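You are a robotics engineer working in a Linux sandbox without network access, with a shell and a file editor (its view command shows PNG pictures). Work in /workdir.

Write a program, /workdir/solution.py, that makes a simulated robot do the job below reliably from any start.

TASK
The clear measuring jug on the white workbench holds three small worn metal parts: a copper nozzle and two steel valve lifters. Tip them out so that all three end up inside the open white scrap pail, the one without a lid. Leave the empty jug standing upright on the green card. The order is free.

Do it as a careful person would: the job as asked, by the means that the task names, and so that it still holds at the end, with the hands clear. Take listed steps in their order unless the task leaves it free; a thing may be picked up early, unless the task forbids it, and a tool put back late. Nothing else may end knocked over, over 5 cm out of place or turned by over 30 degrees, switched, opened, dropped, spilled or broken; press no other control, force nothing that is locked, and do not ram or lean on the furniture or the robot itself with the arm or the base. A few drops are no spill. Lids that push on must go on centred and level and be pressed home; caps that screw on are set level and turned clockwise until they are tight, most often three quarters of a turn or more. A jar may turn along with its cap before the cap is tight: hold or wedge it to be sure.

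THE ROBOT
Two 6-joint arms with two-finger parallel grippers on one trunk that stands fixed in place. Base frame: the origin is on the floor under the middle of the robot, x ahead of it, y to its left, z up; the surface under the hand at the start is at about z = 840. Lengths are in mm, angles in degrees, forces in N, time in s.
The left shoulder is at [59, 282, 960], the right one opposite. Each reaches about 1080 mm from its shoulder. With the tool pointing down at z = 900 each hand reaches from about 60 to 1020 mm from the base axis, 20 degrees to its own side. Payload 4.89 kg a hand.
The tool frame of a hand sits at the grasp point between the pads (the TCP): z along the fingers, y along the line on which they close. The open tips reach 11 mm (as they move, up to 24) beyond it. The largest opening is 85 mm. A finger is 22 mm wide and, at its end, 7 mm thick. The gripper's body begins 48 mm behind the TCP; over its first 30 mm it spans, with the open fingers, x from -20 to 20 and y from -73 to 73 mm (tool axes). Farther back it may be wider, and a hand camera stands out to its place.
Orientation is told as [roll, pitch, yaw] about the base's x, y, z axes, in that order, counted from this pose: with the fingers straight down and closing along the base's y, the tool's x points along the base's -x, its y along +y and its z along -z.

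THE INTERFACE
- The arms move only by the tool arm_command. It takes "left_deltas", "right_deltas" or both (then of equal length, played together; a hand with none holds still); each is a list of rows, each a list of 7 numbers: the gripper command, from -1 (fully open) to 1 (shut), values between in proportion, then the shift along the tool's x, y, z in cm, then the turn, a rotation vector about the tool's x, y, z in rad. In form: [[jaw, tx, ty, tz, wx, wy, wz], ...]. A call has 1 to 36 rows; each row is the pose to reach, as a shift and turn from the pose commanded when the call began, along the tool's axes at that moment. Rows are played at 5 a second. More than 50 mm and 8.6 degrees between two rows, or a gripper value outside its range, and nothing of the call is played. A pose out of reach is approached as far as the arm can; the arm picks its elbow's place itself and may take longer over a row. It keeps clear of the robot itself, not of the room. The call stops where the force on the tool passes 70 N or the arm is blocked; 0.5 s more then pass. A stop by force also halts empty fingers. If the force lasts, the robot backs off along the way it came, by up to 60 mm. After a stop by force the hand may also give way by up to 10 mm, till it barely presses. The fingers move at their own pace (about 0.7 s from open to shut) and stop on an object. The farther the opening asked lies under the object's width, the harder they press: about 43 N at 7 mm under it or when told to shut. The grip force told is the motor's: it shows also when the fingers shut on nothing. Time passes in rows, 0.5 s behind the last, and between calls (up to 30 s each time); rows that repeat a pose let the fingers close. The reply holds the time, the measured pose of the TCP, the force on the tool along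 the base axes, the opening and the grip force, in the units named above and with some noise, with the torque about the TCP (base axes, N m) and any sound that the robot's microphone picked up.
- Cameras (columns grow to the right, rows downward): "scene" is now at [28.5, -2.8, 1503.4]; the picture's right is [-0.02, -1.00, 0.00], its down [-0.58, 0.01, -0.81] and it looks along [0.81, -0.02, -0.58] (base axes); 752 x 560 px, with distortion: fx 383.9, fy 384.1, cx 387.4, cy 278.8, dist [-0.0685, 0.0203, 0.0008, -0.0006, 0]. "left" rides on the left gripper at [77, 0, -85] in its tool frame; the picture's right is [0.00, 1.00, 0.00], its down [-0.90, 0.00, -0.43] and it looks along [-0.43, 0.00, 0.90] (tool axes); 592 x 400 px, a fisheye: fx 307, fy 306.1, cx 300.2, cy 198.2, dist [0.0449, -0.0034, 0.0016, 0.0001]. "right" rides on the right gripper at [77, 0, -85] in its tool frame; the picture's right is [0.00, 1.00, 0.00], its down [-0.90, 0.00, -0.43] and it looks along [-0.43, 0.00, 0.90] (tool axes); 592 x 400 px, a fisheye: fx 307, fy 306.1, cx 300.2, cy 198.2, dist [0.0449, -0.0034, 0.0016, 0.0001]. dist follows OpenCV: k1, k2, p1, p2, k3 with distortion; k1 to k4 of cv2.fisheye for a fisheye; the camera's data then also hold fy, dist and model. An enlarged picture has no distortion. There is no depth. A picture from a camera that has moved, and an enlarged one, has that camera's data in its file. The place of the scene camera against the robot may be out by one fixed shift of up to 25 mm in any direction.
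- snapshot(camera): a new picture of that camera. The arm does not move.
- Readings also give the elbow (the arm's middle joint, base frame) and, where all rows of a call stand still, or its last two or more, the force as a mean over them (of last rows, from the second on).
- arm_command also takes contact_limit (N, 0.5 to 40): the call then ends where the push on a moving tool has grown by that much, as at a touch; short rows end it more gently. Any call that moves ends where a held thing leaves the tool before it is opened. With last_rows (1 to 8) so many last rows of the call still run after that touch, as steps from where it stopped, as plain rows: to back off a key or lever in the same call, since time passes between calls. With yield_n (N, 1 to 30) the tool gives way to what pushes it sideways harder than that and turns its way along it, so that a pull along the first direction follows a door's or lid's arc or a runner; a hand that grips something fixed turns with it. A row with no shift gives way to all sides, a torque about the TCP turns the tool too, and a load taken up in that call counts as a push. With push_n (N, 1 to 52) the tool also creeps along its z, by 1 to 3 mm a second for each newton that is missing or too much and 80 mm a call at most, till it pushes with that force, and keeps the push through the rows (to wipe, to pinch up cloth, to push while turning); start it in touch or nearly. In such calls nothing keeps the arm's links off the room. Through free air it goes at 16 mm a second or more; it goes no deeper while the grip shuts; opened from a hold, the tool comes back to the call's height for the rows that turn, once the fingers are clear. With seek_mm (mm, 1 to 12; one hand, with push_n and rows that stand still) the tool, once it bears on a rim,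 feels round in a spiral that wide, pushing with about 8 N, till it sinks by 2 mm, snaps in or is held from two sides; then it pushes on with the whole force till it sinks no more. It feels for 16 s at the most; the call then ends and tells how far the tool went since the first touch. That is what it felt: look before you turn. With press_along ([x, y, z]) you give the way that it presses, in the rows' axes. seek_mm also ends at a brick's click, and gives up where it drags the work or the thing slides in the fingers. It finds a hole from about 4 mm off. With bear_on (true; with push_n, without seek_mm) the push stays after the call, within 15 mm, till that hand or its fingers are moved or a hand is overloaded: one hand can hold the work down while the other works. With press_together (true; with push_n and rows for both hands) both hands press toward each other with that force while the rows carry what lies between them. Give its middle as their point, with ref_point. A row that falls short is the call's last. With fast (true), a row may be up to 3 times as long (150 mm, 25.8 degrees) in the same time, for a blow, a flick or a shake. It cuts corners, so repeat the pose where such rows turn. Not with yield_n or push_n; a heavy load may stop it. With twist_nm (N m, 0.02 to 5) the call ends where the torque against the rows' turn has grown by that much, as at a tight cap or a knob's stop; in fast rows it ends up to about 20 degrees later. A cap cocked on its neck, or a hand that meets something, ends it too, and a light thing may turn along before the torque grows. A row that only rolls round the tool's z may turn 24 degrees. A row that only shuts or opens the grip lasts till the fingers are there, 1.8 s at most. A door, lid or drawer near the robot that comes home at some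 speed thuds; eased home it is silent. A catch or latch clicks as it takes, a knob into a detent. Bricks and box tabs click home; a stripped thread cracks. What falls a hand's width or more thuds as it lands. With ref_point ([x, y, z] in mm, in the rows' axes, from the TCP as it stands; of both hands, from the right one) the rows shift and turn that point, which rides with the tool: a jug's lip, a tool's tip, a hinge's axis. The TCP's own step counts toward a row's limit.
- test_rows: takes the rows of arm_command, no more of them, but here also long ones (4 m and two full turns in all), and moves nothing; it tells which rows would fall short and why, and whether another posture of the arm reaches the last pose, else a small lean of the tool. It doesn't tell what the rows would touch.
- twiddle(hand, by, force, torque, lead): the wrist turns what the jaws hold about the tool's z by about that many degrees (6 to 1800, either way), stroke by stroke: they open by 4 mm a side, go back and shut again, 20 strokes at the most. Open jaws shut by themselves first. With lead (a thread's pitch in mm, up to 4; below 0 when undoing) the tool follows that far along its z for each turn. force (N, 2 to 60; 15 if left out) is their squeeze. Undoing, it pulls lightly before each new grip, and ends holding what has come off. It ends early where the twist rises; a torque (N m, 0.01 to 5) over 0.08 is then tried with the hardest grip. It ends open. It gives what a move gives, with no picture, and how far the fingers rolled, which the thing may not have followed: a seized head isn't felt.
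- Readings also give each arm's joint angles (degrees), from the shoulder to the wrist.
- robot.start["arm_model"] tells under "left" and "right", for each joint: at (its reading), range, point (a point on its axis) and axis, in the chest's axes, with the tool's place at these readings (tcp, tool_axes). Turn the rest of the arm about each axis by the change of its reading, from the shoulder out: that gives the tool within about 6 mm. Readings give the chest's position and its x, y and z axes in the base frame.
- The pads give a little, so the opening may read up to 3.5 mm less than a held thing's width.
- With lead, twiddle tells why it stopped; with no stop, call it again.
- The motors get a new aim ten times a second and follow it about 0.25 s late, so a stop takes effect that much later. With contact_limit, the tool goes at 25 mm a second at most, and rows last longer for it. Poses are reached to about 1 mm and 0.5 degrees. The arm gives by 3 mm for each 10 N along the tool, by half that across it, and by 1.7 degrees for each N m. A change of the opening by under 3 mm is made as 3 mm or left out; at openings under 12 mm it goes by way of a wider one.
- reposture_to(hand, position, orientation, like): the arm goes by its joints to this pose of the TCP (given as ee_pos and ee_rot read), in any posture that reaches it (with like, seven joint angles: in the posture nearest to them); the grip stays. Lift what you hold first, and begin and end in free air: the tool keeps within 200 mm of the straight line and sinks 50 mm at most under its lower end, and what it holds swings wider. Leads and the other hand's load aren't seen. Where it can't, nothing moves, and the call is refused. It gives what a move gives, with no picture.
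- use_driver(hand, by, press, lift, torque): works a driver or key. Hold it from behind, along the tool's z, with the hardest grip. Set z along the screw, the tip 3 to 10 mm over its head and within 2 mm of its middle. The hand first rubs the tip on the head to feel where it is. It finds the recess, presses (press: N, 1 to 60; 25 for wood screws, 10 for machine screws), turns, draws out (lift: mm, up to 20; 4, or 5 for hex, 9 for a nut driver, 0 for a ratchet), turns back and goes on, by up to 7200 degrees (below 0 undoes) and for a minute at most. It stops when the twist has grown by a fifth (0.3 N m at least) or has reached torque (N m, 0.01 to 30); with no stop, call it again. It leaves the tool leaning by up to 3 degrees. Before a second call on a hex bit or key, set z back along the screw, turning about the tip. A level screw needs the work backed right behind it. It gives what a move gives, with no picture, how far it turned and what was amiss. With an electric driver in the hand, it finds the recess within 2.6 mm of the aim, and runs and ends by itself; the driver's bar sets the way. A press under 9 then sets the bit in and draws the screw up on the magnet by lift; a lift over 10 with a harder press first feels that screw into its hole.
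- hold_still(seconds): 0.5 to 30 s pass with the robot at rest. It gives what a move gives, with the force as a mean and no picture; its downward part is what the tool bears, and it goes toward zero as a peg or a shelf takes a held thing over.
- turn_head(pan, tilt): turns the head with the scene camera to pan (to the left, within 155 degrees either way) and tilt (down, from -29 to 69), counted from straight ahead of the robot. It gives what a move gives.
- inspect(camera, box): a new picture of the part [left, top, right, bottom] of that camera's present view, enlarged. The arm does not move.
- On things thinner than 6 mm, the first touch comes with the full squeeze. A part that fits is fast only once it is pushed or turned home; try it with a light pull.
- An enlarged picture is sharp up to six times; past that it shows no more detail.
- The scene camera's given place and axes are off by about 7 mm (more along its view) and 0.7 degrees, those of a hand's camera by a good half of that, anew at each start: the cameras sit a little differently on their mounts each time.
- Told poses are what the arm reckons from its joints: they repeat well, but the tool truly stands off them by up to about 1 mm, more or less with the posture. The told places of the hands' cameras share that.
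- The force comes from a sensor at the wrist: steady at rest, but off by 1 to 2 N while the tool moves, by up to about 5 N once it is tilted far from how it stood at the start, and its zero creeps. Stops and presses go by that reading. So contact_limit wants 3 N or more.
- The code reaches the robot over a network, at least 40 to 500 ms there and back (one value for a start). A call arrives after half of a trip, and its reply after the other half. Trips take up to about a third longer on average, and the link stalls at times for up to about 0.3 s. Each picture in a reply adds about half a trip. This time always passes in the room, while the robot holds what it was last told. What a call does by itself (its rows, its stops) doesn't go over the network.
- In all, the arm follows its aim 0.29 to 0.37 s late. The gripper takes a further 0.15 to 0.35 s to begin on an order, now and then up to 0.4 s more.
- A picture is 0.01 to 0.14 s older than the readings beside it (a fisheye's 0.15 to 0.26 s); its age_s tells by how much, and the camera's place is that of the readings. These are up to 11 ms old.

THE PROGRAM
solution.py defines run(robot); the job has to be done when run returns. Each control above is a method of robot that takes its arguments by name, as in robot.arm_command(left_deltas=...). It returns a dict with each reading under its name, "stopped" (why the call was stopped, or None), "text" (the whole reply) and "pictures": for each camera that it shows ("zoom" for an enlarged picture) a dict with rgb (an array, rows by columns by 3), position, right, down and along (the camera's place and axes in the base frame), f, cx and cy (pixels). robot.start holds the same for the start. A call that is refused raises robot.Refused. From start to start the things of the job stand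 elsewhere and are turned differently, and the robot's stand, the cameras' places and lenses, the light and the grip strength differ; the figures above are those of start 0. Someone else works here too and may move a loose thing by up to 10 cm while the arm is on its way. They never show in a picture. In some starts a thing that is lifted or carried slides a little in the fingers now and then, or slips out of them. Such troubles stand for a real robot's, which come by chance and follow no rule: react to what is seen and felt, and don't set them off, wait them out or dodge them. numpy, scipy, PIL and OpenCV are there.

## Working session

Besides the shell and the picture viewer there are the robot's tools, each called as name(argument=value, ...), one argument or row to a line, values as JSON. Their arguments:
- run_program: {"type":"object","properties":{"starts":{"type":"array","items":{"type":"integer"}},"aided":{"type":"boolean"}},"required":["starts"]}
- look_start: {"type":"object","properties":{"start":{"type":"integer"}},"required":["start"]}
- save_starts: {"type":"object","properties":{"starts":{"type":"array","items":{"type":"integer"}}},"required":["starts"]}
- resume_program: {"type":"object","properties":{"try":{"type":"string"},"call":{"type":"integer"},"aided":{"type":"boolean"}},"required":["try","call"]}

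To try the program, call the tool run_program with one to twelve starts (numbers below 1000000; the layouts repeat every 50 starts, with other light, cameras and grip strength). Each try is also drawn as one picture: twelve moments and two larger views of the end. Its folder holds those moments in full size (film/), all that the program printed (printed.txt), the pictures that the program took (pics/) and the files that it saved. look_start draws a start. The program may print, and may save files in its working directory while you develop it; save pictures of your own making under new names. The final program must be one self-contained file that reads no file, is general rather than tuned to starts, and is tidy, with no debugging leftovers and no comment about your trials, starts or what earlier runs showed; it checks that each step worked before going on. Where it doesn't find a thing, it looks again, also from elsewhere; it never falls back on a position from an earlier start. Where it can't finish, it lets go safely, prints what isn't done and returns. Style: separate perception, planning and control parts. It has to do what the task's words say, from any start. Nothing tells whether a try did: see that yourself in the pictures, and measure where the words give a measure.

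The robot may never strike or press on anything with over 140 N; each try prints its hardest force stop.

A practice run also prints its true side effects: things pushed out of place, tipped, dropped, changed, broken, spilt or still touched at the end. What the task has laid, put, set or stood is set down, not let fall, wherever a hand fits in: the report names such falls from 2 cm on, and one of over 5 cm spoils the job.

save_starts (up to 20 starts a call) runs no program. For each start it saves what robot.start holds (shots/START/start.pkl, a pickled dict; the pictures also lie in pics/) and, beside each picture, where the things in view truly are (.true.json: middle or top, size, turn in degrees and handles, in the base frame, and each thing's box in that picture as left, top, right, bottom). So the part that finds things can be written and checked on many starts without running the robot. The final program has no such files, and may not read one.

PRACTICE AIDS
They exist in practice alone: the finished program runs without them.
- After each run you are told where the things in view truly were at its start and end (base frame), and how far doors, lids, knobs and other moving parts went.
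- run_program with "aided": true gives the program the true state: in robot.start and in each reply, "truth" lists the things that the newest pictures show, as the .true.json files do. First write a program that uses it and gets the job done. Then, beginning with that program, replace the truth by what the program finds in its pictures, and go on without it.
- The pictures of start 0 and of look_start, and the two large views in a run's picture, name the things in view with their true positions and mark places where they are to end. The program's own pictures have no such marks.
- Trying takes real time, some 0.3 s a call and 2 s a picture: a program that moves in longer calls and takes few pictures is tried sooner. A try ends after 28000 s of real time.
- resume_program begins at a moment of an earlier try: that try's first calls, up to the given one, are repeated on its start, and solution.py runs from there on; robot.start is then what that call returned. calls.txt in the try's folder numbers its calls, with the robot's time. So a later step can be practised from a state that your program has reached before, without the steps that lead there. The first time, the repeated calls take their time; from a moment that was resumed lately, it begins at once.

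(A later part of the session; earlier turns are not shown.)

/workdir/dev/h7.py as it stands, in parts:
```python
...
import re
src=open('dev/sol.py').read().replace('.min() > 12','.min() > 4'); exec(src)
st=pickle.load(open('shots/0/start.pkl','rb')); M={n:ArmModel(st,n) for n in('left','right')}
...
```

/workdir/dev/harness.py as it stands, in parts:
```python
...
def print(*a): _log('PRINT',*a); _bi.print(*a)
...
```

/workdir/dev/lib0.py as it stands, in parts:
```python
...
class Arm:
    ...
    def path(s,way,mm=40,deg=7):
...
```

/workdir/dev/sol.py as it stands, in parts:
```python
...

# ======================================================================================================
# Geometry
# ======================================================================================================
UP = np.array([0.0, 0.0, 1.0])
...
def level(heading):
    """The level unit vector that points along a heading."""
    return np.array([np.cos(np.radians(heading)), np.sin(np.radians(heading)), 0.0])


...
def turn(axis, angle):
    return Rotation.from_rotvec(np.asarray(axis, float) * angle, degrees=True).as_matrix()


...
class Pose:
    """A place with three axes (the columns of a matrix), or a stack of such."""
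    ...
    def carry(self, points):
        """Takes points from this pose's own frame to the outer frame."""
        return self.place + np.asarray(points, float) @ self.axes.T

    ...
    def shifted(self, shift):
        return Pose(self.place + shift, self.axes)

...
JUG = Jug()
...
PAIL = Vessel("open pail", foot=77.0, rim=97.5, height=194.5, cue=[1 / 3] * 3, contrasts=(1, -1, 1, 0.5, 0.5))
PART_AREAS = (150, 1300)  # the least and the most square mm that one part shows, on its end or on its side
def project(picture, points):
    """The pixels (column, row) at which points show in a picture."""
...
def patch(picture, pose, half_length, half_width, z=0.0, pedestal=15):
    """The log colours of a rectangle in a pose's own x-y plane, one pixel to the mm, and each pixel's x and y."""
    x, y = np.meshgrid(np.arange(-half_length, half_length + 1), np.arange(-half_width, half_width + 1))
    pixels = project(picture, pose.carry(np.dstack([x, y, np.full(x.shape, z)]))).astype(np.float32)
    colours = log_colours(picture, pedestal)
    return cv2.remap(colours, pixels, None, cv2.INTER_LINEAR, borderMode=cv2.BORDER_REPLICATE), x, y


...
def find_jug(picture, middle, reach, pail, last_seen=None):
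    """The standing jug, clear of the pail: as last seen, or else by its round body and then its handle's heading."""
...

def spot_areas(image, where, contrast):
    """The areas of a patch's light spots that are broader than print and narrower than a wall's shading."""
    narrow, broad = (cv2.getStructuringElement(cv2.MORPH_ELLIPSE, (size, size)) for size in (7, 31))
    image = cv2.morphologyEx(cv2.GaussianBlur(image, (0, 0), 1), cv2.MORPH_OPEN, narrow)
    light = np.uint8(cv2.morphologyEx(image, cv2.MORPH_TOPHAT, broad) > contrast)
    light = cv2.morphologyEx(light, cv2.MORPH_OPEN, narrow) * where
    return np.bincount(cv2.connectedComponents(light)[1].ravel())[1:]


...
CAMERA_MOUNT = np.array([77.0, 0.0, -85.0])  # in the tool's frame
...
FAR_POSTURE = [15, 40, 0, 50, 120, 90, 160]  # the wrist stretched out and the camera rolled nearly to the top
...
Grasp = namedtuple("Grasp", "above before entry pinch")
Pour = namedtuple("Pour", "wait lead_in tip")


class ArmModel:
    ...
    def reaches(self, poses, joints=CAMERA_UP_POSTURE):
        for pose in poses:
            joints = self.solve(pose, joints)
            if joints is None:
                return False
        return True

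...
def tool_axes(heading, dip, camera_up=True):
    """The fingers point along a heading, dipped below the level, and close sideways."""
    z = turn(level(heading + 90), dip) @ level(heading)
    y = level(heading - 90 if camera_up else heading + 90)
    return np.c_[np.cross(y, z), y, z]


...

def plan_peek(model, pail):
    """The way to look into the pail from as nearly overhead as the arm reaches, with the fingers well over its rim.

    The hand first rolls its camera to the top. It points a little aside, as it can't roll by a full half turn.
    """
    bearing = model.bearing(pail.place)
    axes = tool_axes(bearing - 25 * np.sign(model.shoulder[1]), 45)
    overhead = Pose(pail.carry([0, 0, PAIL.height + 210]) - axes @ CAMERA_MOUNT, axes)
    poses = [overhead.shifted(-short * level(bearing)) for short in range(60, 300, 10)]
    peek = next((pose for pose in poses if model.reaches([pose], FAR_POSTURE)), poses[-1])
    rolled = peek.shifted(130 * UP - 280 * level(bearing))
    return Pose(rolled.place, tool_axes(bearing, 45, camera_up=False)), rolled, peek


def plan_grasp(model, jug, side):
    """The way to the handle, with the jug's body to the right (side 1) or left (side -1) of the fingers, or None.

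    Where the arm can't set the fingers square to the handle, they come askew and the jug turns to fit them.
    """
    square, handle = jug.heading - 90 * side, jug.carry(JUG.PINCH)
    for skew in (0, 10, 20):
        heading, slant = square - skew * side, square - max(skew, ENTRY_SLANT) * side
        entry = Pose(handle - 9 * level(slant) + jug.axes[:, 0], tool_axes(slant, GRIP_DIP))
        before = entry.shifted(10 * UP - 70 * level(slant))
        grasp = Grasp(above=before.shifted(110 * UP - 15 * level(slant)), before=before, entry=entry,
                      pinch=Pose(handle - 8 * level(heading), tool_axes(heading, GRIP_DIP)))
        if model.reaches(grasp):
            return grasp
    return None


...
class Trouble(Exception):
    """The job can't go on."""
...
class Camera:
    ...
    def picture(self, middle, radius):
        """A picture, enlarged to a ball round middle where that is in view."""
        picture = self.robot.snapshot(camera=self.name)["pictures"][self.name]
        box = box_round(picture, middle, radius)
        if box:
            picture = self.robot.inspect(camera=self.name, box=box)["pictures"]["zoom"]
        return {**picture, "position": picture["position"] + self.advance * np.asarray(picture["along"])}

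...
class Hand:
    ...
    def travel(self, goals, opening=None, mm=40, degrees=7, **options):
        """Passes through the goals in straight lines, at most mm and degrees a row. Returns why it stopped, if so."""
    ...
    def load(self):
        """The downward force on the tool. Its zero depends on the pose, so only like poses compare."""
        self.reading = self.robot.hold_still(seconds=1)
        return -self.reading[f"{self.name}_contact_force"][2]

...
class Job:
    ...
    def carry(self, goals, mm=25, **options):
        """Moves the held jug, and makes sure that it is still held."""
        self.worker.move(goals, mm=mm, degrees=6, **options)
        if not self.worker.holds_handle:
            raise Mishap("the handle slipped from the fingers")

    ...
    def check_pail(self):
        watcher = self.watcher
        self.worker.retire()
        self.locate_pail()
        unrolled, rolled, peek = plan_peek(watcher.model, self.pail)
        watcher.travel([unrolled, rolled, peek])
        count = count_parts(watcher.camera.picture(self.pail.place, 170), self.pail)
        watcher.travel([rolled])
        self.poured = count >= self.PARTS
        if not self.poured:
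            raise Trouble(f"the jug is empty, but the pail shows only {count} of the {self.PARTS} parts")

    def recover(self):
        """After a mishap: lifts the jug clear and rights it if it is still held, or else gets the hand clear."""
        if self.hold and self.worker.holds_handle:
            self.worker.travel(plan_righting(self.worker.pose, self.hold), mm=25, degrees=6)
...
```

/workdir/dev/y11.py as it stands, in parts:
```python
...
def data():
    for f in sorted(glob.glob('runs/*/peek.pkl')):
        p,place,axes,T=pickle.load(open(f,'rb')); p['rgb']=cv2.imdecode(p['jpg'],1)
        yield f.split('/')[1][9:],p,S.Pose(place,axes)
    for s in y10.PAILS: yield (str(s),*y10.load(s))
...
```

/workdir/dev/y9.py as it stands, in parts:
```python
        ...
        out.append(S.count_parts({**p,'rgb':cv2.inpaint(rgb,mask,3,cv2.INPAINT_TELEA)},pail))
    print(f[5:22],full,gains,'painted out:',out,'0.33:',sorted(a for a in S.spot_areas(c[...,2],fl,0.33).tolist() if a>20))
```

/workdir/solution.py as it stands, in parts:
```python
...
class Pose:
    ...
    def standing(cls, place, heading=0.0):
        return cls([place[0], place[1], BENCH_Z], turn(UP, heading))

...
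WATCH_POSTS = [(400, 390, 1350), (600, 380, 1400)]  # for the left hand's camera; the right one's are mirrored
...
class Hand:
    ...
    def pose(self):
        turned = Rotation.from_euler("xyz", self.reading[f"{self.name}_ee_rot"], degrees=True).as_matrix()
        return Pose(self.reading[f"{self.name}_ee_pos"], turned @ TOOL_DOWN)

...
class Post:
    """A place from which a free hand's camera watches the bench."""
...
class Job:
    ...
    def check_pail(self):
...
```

```bash
cd /workdir && cp dev/final2.py dev/sol.py && python3 - <<'E'
s=open('dev/sol.py').read()
def rep(a,b):
    global s
    assert s.count(a)==1,(s.count(a),a)
    s=s.replace(a,b)
a=s.index('def spot_areas'); b=s.index('# ======================================================================================================\n# Planning')
s=s[:a]+'''def opened(image, width):
    """The image without its light details that are narrower than width."""
    return cv2.morphologyEx(image, cv2.MORPH_OPEN, cv2.getStructuringElement(cv2.MORPH_ELLIPSE, (width, width)))


def spot_contrast(image):
    """How far those light spots of a patch stand out that are broader than print and narrower than a wall's shading."""
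    image = opened(cv2.GaussianBlur(image, (0, 0), 1), 7)
    return image - opened(image, 31)


def jug_shows_parts(picture, jug):
    """Seen from above, parts in the clear jug are darker than the bench."""
    colours, x, y = patch(picture, jug, 70, 70, z=25.0)
    return bool(spot_contrast(-colours[..., 1])[np.hypot(x, y) < JUG.foot + 3].max() > 0.7)


def count_parts(picture, pail):
    """Seen from above, copper is redder than the pail's shaded floor and steel is lighter. Parts may touch."""
    colours, x, y = patch(picture, pail, 120, 120, z=20.0)
    count = 0
    for image, least in ((colours[..., 0] - colours[..., 1], 0.2), (colours[..., 2], 0.3)):
        contrast = spot_contrast(image) * (np.hypot(x, y) < PAIL.foot + 10)
        spots = opened(np.uint8(contrast > max(least, 0.38 * contrast.max())), 11)
        areas = np.bincount(cv2.connectedComponents(spots)[1].ravel())[1:]
        count += int(np.ceil(areas[areas > PART_AREAS[0]] / PART_AREAS[1]).sum())
    return count


'''+s[b:]
a=s.index('def plan_peek'); b=s.index('def plan_grasp')
s=s[:a]+'''def plan_peek(model, pail):
    """Two views into the pail from as nearly overhead as the arm reaches, with the fingers well over its rim.

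    The hand first rolls its camera to the top. It points a little aside, as it can't roll by a full half turn.
    """
    bearing = model.bearing(pail.place)
    axes = tool_axes(bearing - 25 * np.sign(model.shoulder[1]), 45)
    overhead = Pose(pail.carry([0, 0, PAIL.height + 210]) - axes @ CAMERA_MOUNT, axes)
    poses = [overhead.shifted(-short * level(bearing)) for short in range(60, 300, 10)]
    view = next((pose for pose in poses if model.reaches([pose], FAR_POSTURE)), poses[-1])
    rolled = view.shifted(130 * UP - 280 * level(bearing))
    return Peek(unrolled=Pose(rolled.place, tool_axes(bearing, 45, camera_up=False)), rolled=rolled,
                views=[view, view.shifted(-50 * level(bearing))])


'''+s[b:]
rep('''Pour = namedtuple("Pour", "wait lead_in tip")
''','''Pour = namedtuple("Pour", "wait lead_in tip")
Peek = namedtuple("Peek", "unrolled rolled views")
''')
rep('''        unrolled, rolled, peek = plan_peek(watcher.model, self.pail)
        watcher.travel([unrolled, rolled, peek])
        count = count_parts(watcher.camera.picture(self.pail.place, 170), self.pail)
        watcher.travel([rolled])
        self.poured = count >= self.PARTS
        if not self.poured:
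            raise Trouble(f"the jug is empty, but the pail shows only {count} of the {self.PARTS} parts")
''','''        peek = plan_peek(watcher.model, self.pail)
        watcher.travel([peek.unrolled, peek.rolled])
        for view in peek.views:
            watcher.travel([view])
            self.poured = count_parts(watcher.camera.picture(self.pail.place, 170), self.pail) >= self.PARTS
            if self.poured:
                break
        watcher.travel([peek.rolled])
        if not self.poured:
            raise Trouble("the jug is empty, but not all parts show in the pail")
''')
open('dev/sol.py','w').write(s)
E
cat > dev/y14.py <<'E'
import numpy as np, sys, cv2
sys.path.insert(0,'dev')
import sol as S, y11
rng=np.random.default_rng(0)
for n,p,pail in y11.data():
    rgb=p['rgb']
    full=[S.count_parts(p,pail.shifted(np.r_[rng.uniform(-12,12,2),0])) for _ in range(8)]
    gains=[S.count_parts({**p,'rgb':np.clip(rgb*g+rng.normal(0,1,rgb.shape),0,255).astype(np.uint8)},pail) for g in (0.7,1.4)]
    c,x,y=S.patch(p,pail,120,120,z=20.0); fl=np.hypot(x,y)<87
    px=S.project(p,pail.carry(np.dstack([x,y,np.full(x.shape,20.)]))).round().astype(int); out=[]
    for im,le in ((c[...,0]-c[...,1],0.2),(c[...,2],0.3)):
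        g=S.spot_contrast(im)*fl; k,lab,st,_=cv2.connectedComponentsWithStats(S.opened(np.uint8(g>max(le,.38*g.max())),11))
        for i in range(1,k):
            if st[i,4]<150: continue
            mask=np.zeros(rgb.shape[:2],np.uint8); mask[px[lab==i][:,1],px[lab==i][:,0]]=1
            out.append(S.count_parts({**p,'rgb':cv2.inpaint(rgb,cv2.dilate(mask,np.ones((9,9),np.uint8)),3,cv2.INPAINT_TELEA)},pail))
    print(n.ljust(7),full,gains,'painted out',out)
E
python3 dev/y14.py; awk 'length>120' dev/sol.py
python3 - <<'E'
# the jug check must be unchanged
import sys,glob,pickle,cv2,numpy as np
sys.path.insert(0,'/workdir/dev')
import sol as N, final as O
n=same=full=0
for f in sorted(glob.glob('/workdir/runs/034*/data2.pkl')):
    for tag,name,p,a,T in pickle.load(open(f,'rb')):
        if name=='find_jug' and p['along'][2]<-0.8:
            p['rgb']=cv2.imdecode(p['jpg'],1); j=N.find_jug(p,a[0],70,N.Pose(*a[2])).pose
            r=N.jug_shows_parts(p,j); n+=1; same+=r==O.jug_shows_parts(p,j); full+=r==(tag=='take_jug')
print(n,same,full)
E
```

```text
110018  [3, 3, 3, 3, 3, 3, 3, 3] [3, 3] painted out [2, 2, 2]
120044  [3, 3, 3, 3, 3, 3, 3, 3] [3, 3] painted out [2, 2, 2]
301     [3, 3, 3, 3, 3, 3, 3, 3] [3, 3] painted out [2, 2, 2]
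302     [4, 4, 4, 4, 4, 4, 4, 4] [4, 4] painted out [3, 3, 3, 3]
303     [3, 3, 3, 3, 3, 3, 3, 3] [3, 3] painted out [2, 2, 2]
304     [3, 3, 3, 3, 3, 3, 3, 3] [3, 3] painted out [2, 2, 2]
305     [3, 3, 3, 3, 3, 3, 3, 3] [3, 3] painted out [2, 2, 2]
306     [3, 3, 3, 3, 3, 3, 3, 3] [3, 3] painted out [2, 2, 2]
307     [3, 3, 3, 3, 3, 3, 3, 3] [3, 3] painted out [2, 2, 2]
308     [3, 3, 3, 3, 3, 3, 3, 3] [3, 3] painted out [2, 2, 2]
60012   [3, 3, 3, 3, 3, 3, 3, 3] [3, 3] painted out [2, 2, 2]
70043   [3, 4, 3, 3, 3, 3, 3, 4] [3, 3] painted out [2, 2, 3]
200043  [3, 3, 3, 3, 3, 3, 3, 3] [3, 3] painted out [2, 2, 2]
210047  [3, 3, 3, 3, 3, 3, 3, 3] [3, 3] painted out [2, 2, 2]
220009  [3, 3, 3, 3, 3, 3, 3, 3] [3, 3] painted out [2, 2, 2]
230014  [3, 3, 3, 3, 3, 3, 3, 3] [3, 3] painted out [2, 2, 2]
240020  [3, 3, 3, 3, 3, 3, 3, 3] [2, 3] painted out [2, 2, 2]
250023  [3, 3, 3, 3, 3, 3, 3, 3] [3, 3] painted out [2, 2, 2]
260027  [3, 3, 3, 3, 3, 3, 3, 3] [3, 3] painted out [2, 2, 2]
270032  [3, 3, 3, 3, 3, 3, 3, 3] [3, 3] painted out [2, 2, 2]
280037  [3, 3, 3, 3, 3, 3, 3, 3] [3, 3] painted out [2, 2, 2]
290041  [3, 3, 3, 3, 3, 3, 3, 3] [3, 3] painted out [2, 2, 2]
300045  [4, 4, 4, 4, 4, 3, 4, 4] [4, 3] painted out [3, 3, 2, 3]
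310048  [3, 3, 3, 3, 3, 3, 3, 3] [3, 3] painted out [2, 2, 2]
24 24 24
```

```bash
cd /workdir && cat > dev/y15.py <<'E'
import numpy as np, sys, cv2
sys.path.insert(0,'dev')
import sol as S, y11
rng=np.random.default_rng(1); T=[]
for n,p,pail in y11.data():
    for k in range(6):
        c,x,y=S.patch(p,pail.shifted(np.r_[rng.uniform(-10,10,2),0]),120,120,z=20.0)
        T.append((n,S.spot_contrast(c[...,2])*(np.hypot(x,y)<87)))
for op in (7,9,11):
    for fr in (0.32,0.35,0.38,0.41,0.44,0.47):
        bad=[]
        for n,g in T:
            a=np.bincount(cv2.connectedComponents(S.opened(np.uint8(g>max(.3,fr*g.max())),op))[1].ravel())[1:]
            k=int(np.ceil(a[a>150]/1300).sum())
            if k!=2: bad.append(n+('+' if k>2 else '-'))
        print(op,fr,len(bad),'/',len(T),sorted(set(bad)))
E
python3 dev/y15.py
```

```text
7 0.32 20 / 144 ['110018+', '200043-', '220009+', '280037+']
7 0.35 10 / 144 ['110018+', '200043-']
7 0.38 2 / 144 ['110018+']
7 0.41 0 / 144 []
7 0.44 0 / 144 []
7 0.47 13 / 144 ['300045+', '306+', '70043+']
9 0.32 16 / 144 ['110018+', '200043-', '220009+', '280037+']
9 0.35 8 / 144 ['110018+', '200043-']
9 0.38 4 / 144 ['302+']
9 0.41 1 / 144 ['302+']
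9 0.44 6 / 144 ['306+']
9 0.47 10 / 144 ['250023+', '306+']
11 0.32 6 / 144 ['110018+', '280037+']
11 0.35 6 / 144 ['302+']
11 0.38 11 / 144 ['300045+', '302+', '70043+']
11 0.41 3 / 144 ['250023+']
11 0.44 12 / 144 ['250023+', '306+']
11 0.47 4 / 144 ['250023+', '306+']
```

```bash
cd /workdir && sed -i 's/max(least, 0.38 \* contrast.max())), 11)/max(least, 0.42 * contrast.max())), 7)/' dev/sol.py && grep -n "0.42 \*" dev/sol.py && sed -i 's/\.38\*g.max())),11)/.42*g.max())),7)/' dev/y14.py && python3 dev/y14.py | awk '{print}' | grep -v "\[3, 3, 3, 3, 3, 3, 3, 3\] \[3, 3\] painted out \[2, 2, 2\]"; cp dev/sol.py dev/final3.py && cp dev/sol.py solution.py && md5sum solution.py
```

```text
359:        spots = opened(np.uint8(contrast > max(least, 0.42 * contrast.max())), 7)
240020  [3, 3, 3, 3, 3, 3, 3, 3] [2, 2] painted out [2, 2, 2]
e83fd1b7e6c117767137e5b10715fa8f  solution.py
```

run_program(
  starts=[400043,410047,420002,430005,440011,450016,460021,470026,480033,490038,500042,510049],
)

```text
start 400043: the program ran to its end; ended at 134 s after 84 calls; force stops 0; side effects: none; picture: runs/036_start400043/film.png
truly, at the start (base frame, mm): torch nozzle middle [785.0, 99.0, 870.0], turned -45.0 degrees; white scrap pail middle [1011.0, -7.0, 937.0], turned -117.0 degrees; valve lifter middle [772.0, 147.0, 869.0], turned -45.0 degrees; valve lifter middle [815.0, 133.0, 869.0], turned -45.0 degrees; measuring jug middle [782.0, 138.0, 912.0], turned 135.0 degrees; green parts card middle [774.0, -25.0, 840.0], turned -53.0 degrees
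truly, at the end (base frame, mm): torch nozzle middle [1017.0, 17.0, 852.0], turned -153.0 degrees; white scrap pail middle [1012.0, -15.0, 937.0], turned -117.0 degrees; valve lifter middle [973.0, -37.0, 853.0], turned 59.0 degrees; valve lifter middle [1005.0, -69.0, 853.0], turned 97.0 degrees; measuring jug middle [768.0, -23.0, 913.0], turned 81.0 degrees; green parts card middle [774.0, -25.0, 840.0], turned -53.0 degrees; black bottle cap middle [927.0, 311.0, 1152.0], turned -82.0 degrees
Done: the parts lie in the pail and the jug stands on the card.

start 410047: the program ran to its end; ended at 151 s after 90 calls; force stops 0; side effects: none; picture: runs/036_start410047/film.png
truly, at the start (base frame, mm): torch nozzle middle [749.0, 135.0, 870.0], turned -45.0 degrees; white scrap pail middle [975.0, 29.0, 937.0], turned -117.0 degrees; valve lifter middle [737.0, 183.0, 869.0], turned -45.0 degrees; valve lifter middle [779.0, 169.0, 869.0], turned -45.0 degrees; measuring jug middle [746.0, 173.0, 912.0], turned 135.0 degrees; green parts card middle [656.0, 5.0, 840.0], turned -12.0 degrees
truly, at the end (base frame, mm): torch nozzle middle [1005.0, 52.0, 852.0], turned 37.0 degrees; white scrap pail middle [974.0, 25.0, 937.0], turned -118.0 degrees; valve lifter middle [954.0, -16.0, 853.0], turned 41.0 degrees; valve lifter middle [992.0, 13.0, 853.0], turned 146.0 degrees; measuring jug middle [658.0, 19.0, 913.0], turned 86.0 degrees; green parts card middle [656.0, 5.0, 840.0], turned -12.0 degrees; black bottle cap middle [891.0, 347.0, 1152.0], turned -82.0 degrees
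truly, parts that move: engine fan turns from 0 (shut) to 360 (open) degrees: -0 at the start, -0 to -0 on the way, -0 at the end
Done: the parts lie in the pail and the jug stands on the card.

start 420002: the program ran to its end; ended at 137 s after 90 calls; force stops 0; side effects: none; picture: runs/036_start420002/film.png
truly, at the start (base frame, mm): torch nozzle middle [714.0, 170.0, 870.0], turned -45.0 degrees; white scrap pail middle [940.0, 64.0, 937.0], turned -117.0 degrees; valve lifter middle [701.0, 218.0, 869.0], turned -45.0 degrees; valve lifter middle [744.0, 204.0, 869.0], turned -45.0 degrees; measuring jug middle [711.0, 208.0, 912.0], turned 135.0 degrees; green parts card middle [675.0, -40.0, 840.0], turned 64.0 degrees; black bottle cap middle [856.0, 382.0, 1152.0], turned -82.0 degrees
truly, at the end (base frame, mm): torch nozzle middle [919.0, 52.0, 852.0], turned 83.0 degrees; white scrap pail middle [943.0, 53.0, 937.0], turned -116.0 degrees; valve lifter middle [995.0, 46.0, 853.0], turned 2.0 degrees; valve lifter middle [971.0, 8.0, 853.0], turned -85.0 degrees; measuring jug middle [672.0, -35.0, 913.0], turned 77.0 degrees; green parts card middle [675.0, -40.0, 840.0], turned 64.0 degrees; black bottle cap middle [856.0, 382.0, 1152.0], turned -82.0 degrees; cola bottle middle [856.0, 382.0, 992.0], turned -82.0 degrees
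truly, parts that move: first aid cabinet door turns from 0 (shut) to 105 (open) degrees: 0 at the start, 0 to 0 on the way, 0 at the end; engine fan turns from 0 (shut) to 360 (open) degrees: -0 at the start, -0 to -0 on the way, -0 at the end
Done: the parts lie in the pail and the jug stands on the card.

start 430005: the program ran to its end; ended at 135 s after 84 calls; force stops 0; side effects: none; picture: runs/036_start430005/film.png
truly, at the start (base frame, mm): torch nozzle middle [785.0, 170.0, 870.0], turned -45.0 degrees; white scrap pail middle [1011.0, 64.0, 937.0], turned -117.0 degrees; valve lifter middle [772.0, 218.0, 869.0], turned -45.0 degrees; valve lifter middle [815.0, 204.0, 869.0], turned -45.0 degrees; measuring jug middle [782.0, 208.0, 912.0], turned 135.0 degrees; green parts card middle [573.0, 42.0, 840.0], turned 60.0 degrees
truly, at the end (base frame, mm): torch nozzle middle [986.0, 54.0, 852.0], turned -5.0 degrees; white scrap pail middle [1007.0, 38.0, 937.0], turned -117.0 degrees; valve lifter middle [1019.0, 52.0, 853.0], turned -178.0 degrees; valve lifter middle [1051.0, 69.0, 853.0], turned 33.0 degrees; measuring jug middle [573.0, 49.0, 913.0], turned 80.0 degrees; green parts card middle [573.0, 42.0, 840.0], turned 60.0 degrees; black bottle cap middle [927.0, 382.0, 1152.0], turned -82.0 degrees
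Done: the parts lie in the pail and the jug stands on the card.

start 440011: the program ran to its end; ended at 128 s after 87 calls; force stops 0; side effects: none; picture: runs/036_start440011/film.png
truly, at the start (base frame, mm): torch nozzle middle [714.0, 170.0, 870.0], turned -45.0 degrees; white scrap pail middle [940.0, 64.0, 937.0], turned -117.0 degrees; valve lifter middle [701.0, 218.0, 869.0], turned -45.0 degrees; valve lifter middle [744.0, 204.0, 869.0], turned -45.0 degrees; measuring jug middle [711.0, 209.0, 912.0], turned 135.0 degrees; green parts card middle [610.0, -101.0, 840.0], turned -171.0 degrees
truly, at the end (base frame, mm): torch nozzle middle [984.0, 72.0, 852.0], turned -142.0 degrees; white scrap pail middle [939.0, 49.0, 937.0], turned -117.0 degrees; valve lifter middle [914.0, 28.0, 853.0], turned 34.0 degrees; valve lifter middle [933.0, 58.0, 853.0], turned -141.0 degrees; measuring jug middle [609.0, -94.0, 913.0], turned 69.0 degrees; green parts card middle [610.0, -101.0, 840.0], turned -171.0 degrees; black bottle cap middle [856.0, 382.0, 1152.0], turned -82.0 degrees; cola bottle middle [856.0, 382.0, 992.0], turned -82.0 degrees
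truly, parts that move: first aid cabinet door turns from 0 (shut) to 105 (open) degrees: 0 at the start, 0 to 0 on the way, 0 at the end
Done: the parts lie in the pail and the jug stands on the card.

start 450016: the program ran to its end; ended at 128 s after 84 calls; force stops 0; side effects: none; picture: runs/036_start450016/film.png
truly, at the start (base frame, mm): torch nozzle middle [714.0, 170.0, 870.0], turned -45.0 degrees; white scrap pail middle [940.0, 64.0, 937.0], turned -117.0 degrees; valve lifter middle [701.0, 218.0, 869.0], turned -45.0 degrees; valve lifter middle [744.0, 204.0, 869.0], turned -45.0 degrees; measuring jug middle [711.0, 209.0, 912.0], turned 135.0 degrees; green parts card middle [580.0, 77.0, 840.0], turned -87.0 degrees
truly, at the end (base frame, mm): torch nozzle middle [920.0, 88.0, 852.0], turned 87.0 degrees; white scrap pail middle [943.0, 48.0, 937.0], turned -116.0 degrees; valve lifter middle [903.0, 21.0, 853.0], turned 7.0 degrees; valve lifter middle [982.0, 64.0, 853.0], turned -169.0 degrees; measuring jug middle [579.0, 82.0, 913.0], turned 82.0 degrees; green parts card middle [580.0, 77.0, 840.0], turned -87.0 degrees; black bottle cap middle [856.0, 382.0, 1152.0], turned -82.0 degrees; cola bottle middle [856.0, 382.0, 992.0], turned -82.0 degrees
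truly, parts that move: first aid cabinet door turns from 0 (shut) to 105 (open) degrees: 0 at the start, 0 to 0 on the way, 0 at the end; engine fan turns from 0 (shut) to 360 (open) degrees: -0 at the start, -0 to -0 on the way, -0 at the end
Done: the parts lie in the pail and the jug stands on the card.

start 460021: the program ran to its end; ended at 138 s after 84 calls; force stops 0; side effects: none; picture: runs/036_start460021/film.png
truly, at the start (base frame, mm): torch nozzle middle [714.0, 170.0, 870.0], turned -45.0 degrees; white scrap pail middle [940.0, 64.0, 937.0], turned -117.0 degrees; valve lifter middle [701.0, 218.0, 869.0], turned -45.0 degrees; valve lifter middle [744.0, 204.0, 869.0], turned -45.0 degrees; measuring jug middle [711.0, 208.0, 912.0], turned 135.0 degrees; green parts card middle [618.0, 20.0, 840.0], turned -153.0 degrees
truly, at the end (base frame, mm): torch nozzle middle [958.0, 3.0, 852.0], turned -103.0 degrees; white scrap pail middle [944.0, 43.0, 937.0], turned -122.0 degrees; valve lifter middle [926.0, 100.0, 859.0], turned 71.0 degrees; valve lifter middle [949.0, 74.0, 853.0], turned -21.0 degrees; measuring jug middle [617.0, 26.0, 913.0], turned 80.0 degrees; green parts card middle [618.0, 20.0, 840.0], turned -153.0 degrees; black bottle cap middle [856.0, 382.0, 1152.0], turned -82.0 degrees; cola bottle middle [856.0, 382.0, 992.0], turned -82.0 degrees
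truly, parts that move: first aid cabinet door turns from 0 (shut) to 105 (open) degrees: 0 at the start, 0 to 0 on the way, 0 at the end
Done: the parts lie in the pail and the jug stands on the card.

start 470026: the program ran to its end; ended at 122 s after 84 calls; force stops 0; side effects: none; picture: runs/036_start470026/film.png
truly, at the start (base frame, mm): torch nozzle middle [750.0, 205.0, 870.0], turned -45.0 degrees; white scrap pail middle [975.0, 99.0, 937.0], turned -117.0 degrees; valve lifter middle [737.0, 253.0, 869.0], turned -45.0 degrees; valve lifter middle [779.0, 239.0, 869.0], turned -45.0 degrees; measuring jug middle [746.0, 244.0, 912.0], turned 135.0 degrees; green parts card middle [629.0, -47.0, 840.0], turned -76.0 degrees
truly, at the end (base frame, mm): torch nozzle middle [939.0, 134.0, 852.0], turned 148.0 degrees; white scrap pail middle [975.0, 98.0, 937.0], turned -117.0 degrees; valve lifter middle [986.0, 56.0, 853.0], turned 80.0 degrees; valve lifter middle [972.0, 117.0, 853.0], turned -145.0 degrees; measuring jug middle [632.0, -37.0, 913.0], turned 74.0 degrees; green parts card middle [629.0, -47.0, 840.0], turned -76.0 degrees; black bottle cap middle [892.0, 417.0, 1152.0], turned -82.0 degrees
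truly, parts that move: first aid cabinet door turns from 0 (shut) to 105 (open) degrees: 0 at the start, 0 to 0 on the way, 0 at the end
Done: the parts lie in the pail and the jug stands on the card.

start 480033: the program ran to its end; ended at 131 s after 87 calls; force stops 0; side effects: none; picture: runs/036_start480033/film.png
truly, at the start (base frame, mm): torch nozzle middle [750.0, 134.0, 870.0], turned -45.0 degrees; white scrap pail middle [975.0, 28.0, 937.0], turned -117.0 degrees; valve lifter middle [737.0, 182.0, 869.0], turned -45.0 degrees; valve lifter middle [779.0, 168.0, 869.0], turned -45.0 degrees; measuring jug middle [746.0, 173.0, 912.0], turned 135.0 degrees; green parts card middle [644.0, 28.0, 840.0], turned 138.0 degrees
truly, at the end (base frame, mm): torch nozzle middle [916.0, 27.0, 852.0], turned 165.0 degrees; white scrap pail middle [970.0, 1.0, 937.0], turned -114.0 degrees; valve lifter middle [967.0, 10.0, 853.0], turned 169.0 degrees; valve lifter middle [1023.0, -4.0, 853.0], turned -16.0 degrees; measuring jug middle [641.0, 29.0, 913.0], turned 81.0 degrees; green parts card middle [644.0, 28.0, 840.0], turned 138.0 degrees; black bottle cap middle [892.0, 347.0, 1152.0], turned -82.0 degrees
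truly, parts that move: engine fan turns from 0 (shut) to 360 (open) degrees: -0 at the start, -0 to -0 on the way, -0 at the end
Done: the parts lie in the pail and the jug stands on the card.

start 490038: the program ran to its end; ended at 149 s after 84 calls; force stops 0; side effects: none; picture: runs/036_start490038/film.png
truly, at the start (base frame, mm): torch nozzle middle [714.0, 170.0, 870.0], turned -45.0 degrees; white scrap pail middle [940.0, 64.0, 937.0], turned -117.0 degrees; valve lifter middle [701.0, 218.0, 869.0], turned -45.0 degrees; valve lifter middle [744.0, 204.0, 869.0], turned -45.0 degrees; measuring jug middle [711.0, 209.0, 912.0], turned 135.0 degrees; green parts card middle [583.0, -7.0, 840.0], turned -68.0 degrees
truly, at the end (base frame, mm): torch nozzle middle [940.0, -3.0, 852.0], turned 77.0 degrees; white scrap pail middle [926.0, 40.0, 937.0], turned -110.0 degrees; valve lifter middle [956.0, 36.0, 853.0], turned -137.0 degrees; valve lifter middle [928.0, 82.0, 853.0], turned 155.0 degrees; measuring jug middle [584.0, -2.0, 913.0], turned 79.0 degrees; green parts card middle [583.0, -7.0, 840.0], turned -68.0 degrees; black bottle cap middle [856.0, 382.0, 1152.0], turned -82.0 degrees; cola bottle middle [856.0, 382.0, 992.0], turned -82.0 degrees
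truly, parts that move: first aid cabinet door turns from 0 (shut) to 105 (open) degrees: 0 at the start, 0 to 0 on the way, 0 at the end
Done: the parts lie in the pail and the jug stands on the card.

start 500042: the program ran to its end; ended at 142 s after 87 calls; force stops 0; side effects: none; picture: runs/036_start500042/film.png
truly, at the start (base frame, mm): torch nozzle middle [714.0, 170.0, 870.0], turned -45.0 degrees; white scrap pail middle [940.0, 64.0, 937.0], turned -117.0 degrees; valve lifter middle [701.0, 218.0, 869.0], turned -45.0 degrees; valve lifter middle [744.0, 204.0, 869.0], turned -45.0 degrees; measuring jug middle [711.0, 209.0, 912.0], turned 135.0 degrees; green parts card middle [551.0, 43.0, 840.0], turned 12.0 degrees; black bottle cap middle [856.0, 382.0, 1152.0], turned -82.0 degrees
truly, at the end (base frame, mm): torch nozzle middle [886.0, 73.0, 852.0], turned 140.0 degrees; white scrap pail middle [938.0, 55.0, 937.0], turned -117.0 degrees; valve lifter middle [972.0, 69.0, 853.0], turned 175.0 degrees; valve lifter middle [936.0, 10.0, 853.0], turned 136.0 degrees; measuring jug middle [554.0, 48.0, 913.0], turned 77.0 degrees; green parts card middle [551.0, 43.0, 840.0], turned 12.0 degrees; black bottle cap middle [856.0, 382.0, 1152.0], turned -82.0 degrees; cola bottle middle [856.0, 382.0, 992.0], turned -82.0 degrees
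truly, parts that move: first aid cabinet door turns from 0 (shut) to 105 (open) degrees: 0 at the start, 0 to 0 on the way, 0 at the end; engine fan turns from 0 (shut) to 360 (open) degrees: -0 at the start, -0 to -0 on the way, -0 at the end
Done: the parts lie in the pail and the jug stands on the card.

start 510049: the program ran to its end; ended at 145 s after 84 calls; force stops 0; side effects: none; picture: runs/036_start510049/film.png
truly, at the start (base frame, mm): torch nozzle middle [714.0, 170.0, 870.0], turned -45.0 degrees; white scrap pail middle [940.0, 64.0, 937.0], turned -117.0 degrees; valve lifter middle [701.0, 218.0, 869.0], turned -45.0 degrees; valve lifter middle [744.0, 204.0, 869.0], turned -45.0 degrees; measuring jug middle [711.0, 208.0, 912.0], turned 135.0 degrees; green parts card middle [613.0, -74.0, 840.0], turned 100.0 degrees; black bottle cap middle [856.0, 382.0, 1152.0], turned -82.0 degrees
truly, at the end (base frame, mm): torch nozzle middle [944.0, 108.0, 852.0], turned -37.0 degrees; white scrap pail middle [942.0, 63.0, 937.0], turned -116.0 degrees; valve lifter middle [924.0, 41.0, 853.0], turned 107.0 degrees; valve lifter middle [927.0, 12.0, 853.0], turned 87.0 degrees; measuring jug middle [621.0, -55.0, 913.0], turned 74.0 degrees; green parts card middle [613.0, -74.0, 840.0], turned 100.0 degrees; black bottle cap middle [856.0, 382.0, 1152.0], turned -82.0 degrees; cola bottle middle [856.0, 382.0, 992.0], turned -82.0 degrees
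truly, parts that move: first aid cabinet door turns from 0 (shut) to 105 (open) degrees: 0 at the start, 0 to 0 on the way, 0 at the end; engine fan turns from 0 (shut) to 360 (open) degrees: -0 at the start, -0 to -0 on the way, -0 at the end
Done: the parts lie in the pail and the jug stands on the card.
```

```bash
cd /workdir && python3 - <<'E'
import glob
from PIL import Image, ImageDraw
ds=sorted(glob.glob('runs/036_*'))
out=Image.new('RGB',(6*270,4*270))
for k,d in enumerate(ds):
    z=sorted(glob.glob(d+'/pics/*_zoom.png'))
    for j,f in enumerate((z[-3],z[-1])):
        im=Image.open(f).convert('RGB'); s=270/max(im.size); im=im.resize((int(im.width*s),int(im.height*s)),Image.LANCZOS)
        if j: im=im.point(lambda v:int(255*(v/255)**0.7))
        ImageDraw.Draw(im).text((4,4),d.split('start')[1],fill='yellow')
        out.paste(im,(((k%3)*2+j)*270,(k//3)*270))
out.save('v/final_036.png')
E
tail -16 runs/036_start400043/calls.txt
cat dev/final3.py > solution.py; cat >> solution.py <<'E'


def run(robot):
    job = Job(robot)
    job.worker, job.watcher = job.hands["left"], job.hands["right"]
    job.worker.camera_up = True
    job.lookouts = [Post(job.watcher, eye) for eye in WATCH_POSTS] + [job.head]
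    job.pail, job.PARTS = Pose.standing([1010, -10]), 4
    real = count_parts
    def noting(*a):
        n = real(*a); print("count", n, job.watcher.pose.place, job.watcher.reading["stopped"]); return n
    globals()["count_parts"] = noting
    try:
        job.check_pail()
    except Trouble as t:
        print("Stopped:", t)
    print(job.watcher.pose.place)
E
```

```text
69 105.9 s arm_command
70 107.5 s arm_command
71 110.6 s arm_command
72 112.6 s arm_command
73 112.8 s snapshot
74 113.1 s inspect
75 116.8 s arm_command
76 118.1 s arm_command
77 118.3 s snapshot
78 118.6 s inspect
79 126.1 s arm_command
80 128.6 s arm_command
81 128.8 s snapshot
82 129.1 s inspect
83 132.4 s arm_command
84 133.6 s arm_command
```

View /workdir/v/final_036.png

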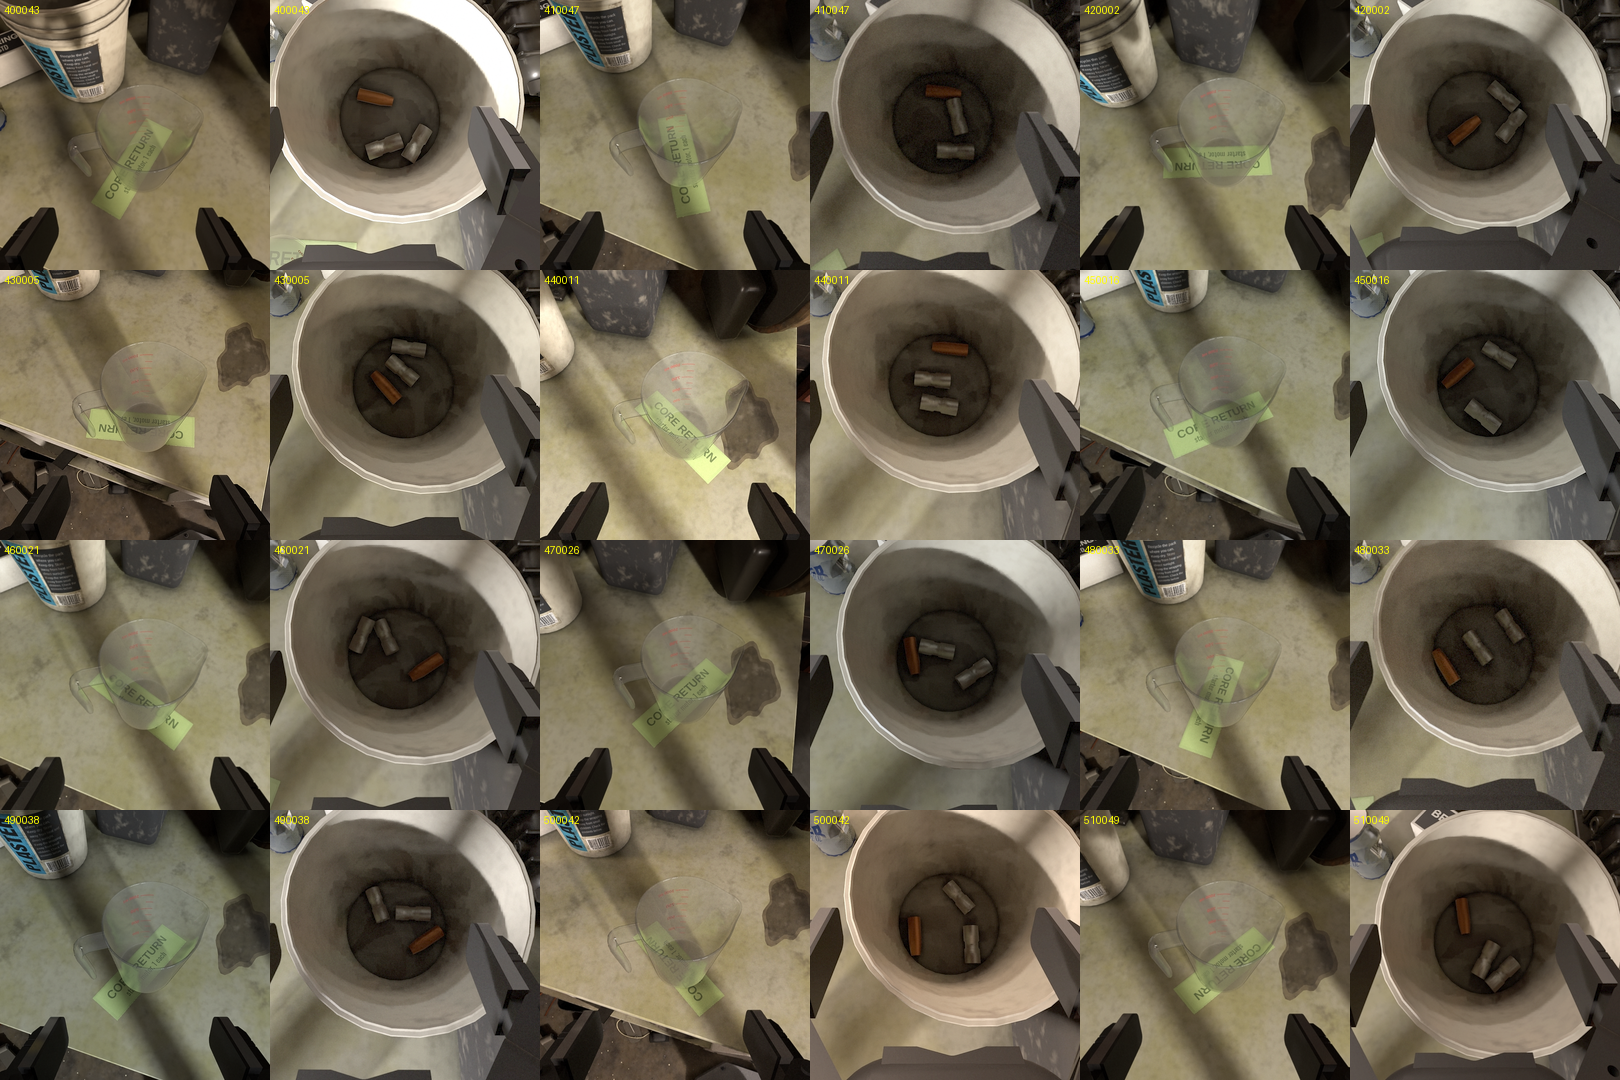

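resume_program(
  try="036_start400043",
  call=74,
)

```text
start 400043: the program crashed; ended at 113 s after 0 calls; force stops 0; side effects: none; picture: runs/037_start400043/film.png
truly, at the start (base frame, mm): torch nozzle middle [785.0, 99.0, 870.0], turned -45.0 degrees; white scrap pail middle [1011.0, -7.0, 937.0], turned -117.0 degrees; valve lifter middle [772.0, 147.0, 869.0], turned -45.0 degrees; valve lifter middle [815.0, 133.0, 869.0], turned -45.0 degrees; measuring jug middle [782.0, 138.0, 912.0], turned 135.0 degrees; green parts card middle [774.0, -25.0, 840.0], turned -53.0 degrees
truly, at the end (base frame, mm): torch nozzle middle [967.0, -44.0, 852.0], turned -1.0 degrees; white scrap pail middle [1006.0, -38.0, 937.0], turned -117.0 degrees; valve lifter middle [1018.0, -83.0, 853.0], turned 18.0 degrees; valve lifter middle [987.0, 3.0, 853.0], turned -179.0 degrees; measuring jug middle [767.0, -23.0, 913.0], turned 80.0 degrees; green parts card middle [774.0, -25.0, 840.0], turned -53.0 degrees; black bottle cap middle [927.0, 311.0, 1152.0], turned -82.0 degrees; dented drink can middle [973.0, 209.0, 907.0], turned -82.0 degrees; cola bottle middle [927.0, 311.0, 992.0], turned -82.0 degrees
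Traceback (most recent call last):
  File "solution.py", line 991, in run
    job = Job(robot)
  File "solution.py", line 715, in __init__
    self.head = Head(robot)
                ~~~~^^^^^^^
  File "solution.py", line 620, in __init__
    self.eye = np.asarray(robot.start["pictures"]["scene"]["position"], float)
                          ~~~~~~~~~~~~~~~~~~~~~~~^^^^^^^^^
KeyError: 'scene'
```

```bash
cd /workdir && python3 - <<'E'
s=open('solution.py').read()
i=s.rindex('    job = Job(robot)\n')
s=s[:i]+'''    robot.start = {**robot.start, **robot.hold_still(seconds=0.5), "pictures": robot.snapshot(camera="scene")["pictures"]}
'''+s[i:]
open('solution.py','w').write(s)
E
tail -20 solution.py
```

```text
    undone = "; ".join(job.undone())
    print(f"Not done: {undone}." if undone else "Done: the parts lie in the pail and the jug stands on the card.")


def run(robot):
    robot.start = {**robot.start, **robot.hold_still(seconds=0.5), "pictures": robot.snapshot(camera="scene")["pictures"]}
    job = Job(robot)
    job.worker, job.watcher = job.hands["left"], job.hands["right"]
    job.worker.camera_up = True
    job.lookouts = [Post(job.watcher, eye) for eye in WATCH_POSTS] + [job.head]
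    job.pail, job.PARTS = Pose.standing([1010, -10]), 4
    real = count_parts
    def noting(*a):
        n = real(*a); print("count", n, job.watcher.pose.place, job.watcher.reading["stopped"]); return n
    globals()["count_parts"] = noting
    try:
        job.check_pail()
    except Trouble as t:
        print("Stopped:", t)
    print(job.watcher.pose.place)
```

resume_program(
  try="036_start400043",
  call=74,
)

```text
start 400043: the program ran to its end; ended at 138 s after 17 calls; force stops 0; side effects: none; picture: runs/038_start400043/film.png
truly, at the start (base frame, mm): torch nozzle middle [785.0, 99.0, 870.0], turned -45.0 degrees; white scrap pail middle [1011.0, -7.0, 937.0], turned -117.0 degrees; valve lifter middle [772.0, 147.0, 869.0], turned -45.0 degrees; valve lifter middle [815.0, 133.0, 869.0], turned -45.0 degrees; measuring jug middle [782.0, 138.0, 912.0], turned 135.0 degrees; green parts card middle [774.0, -25.0, 840.0], turned -53.0 degrees
truly, at the end (base frame, mm): torch nozzle middle [967.0, -44.0, 852.0], turned -1.0 degrees; white scrap pail middle [1006.0, -38.0, 937.0], turned -117.0 degrees; valve lifter middle [1018.0, -83.0, 853.0], turned 18.0 degrees; valve lifter middle [987.0, 3.0, 853.0], turned -179.0 degrees; measuring jug middle [767.0, -23.0, 913.0], turned 80.0 degrees; green parts card middle [774.0, -25.0, 840.0], turned -53.0 degrees; black bottle cap middle [927.0, 311.0, 1152.0], turned -82.0 degrees
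count 3 [ 952.2  -59.5 1130. ] None
count 3 [ 904.5  -69.8 1129.6] None
Stopped: the jug is empty, but not all parts show in the pail
[ 680.  -127.  1259.5]
```

```bash
cd /workdir && cp dev/final3.py solution.py && cmp solution.py runs/036_start510049/solution.py && md5sum solution.py && wc -l solution.py && awk 'length>120' solution.py | wc -l && grep -nE "truth|open\(|pickle|debug|TODO|trial" solution.py; tail -12 solution.py
```

```text
e83fd1b7e6c117767137e5b10715fa8f  solution.py
987 solution.py
0
                                        ("the jug is still in the hand", not self.hold)) if not done]


def run(robot):
    job = Job(robot)
    for stage in (job.work, job.withdraw):
        try:
            stage()
        except (Trouble, robot.Refused) as trouble:
            print(f"Stopped: {trouble}.")
    undone = "; ".join(job.undone())
    print(f"Not done: {undone}." if undone else "Done: the parts lie in the pail and the jug stands on the card.")
```

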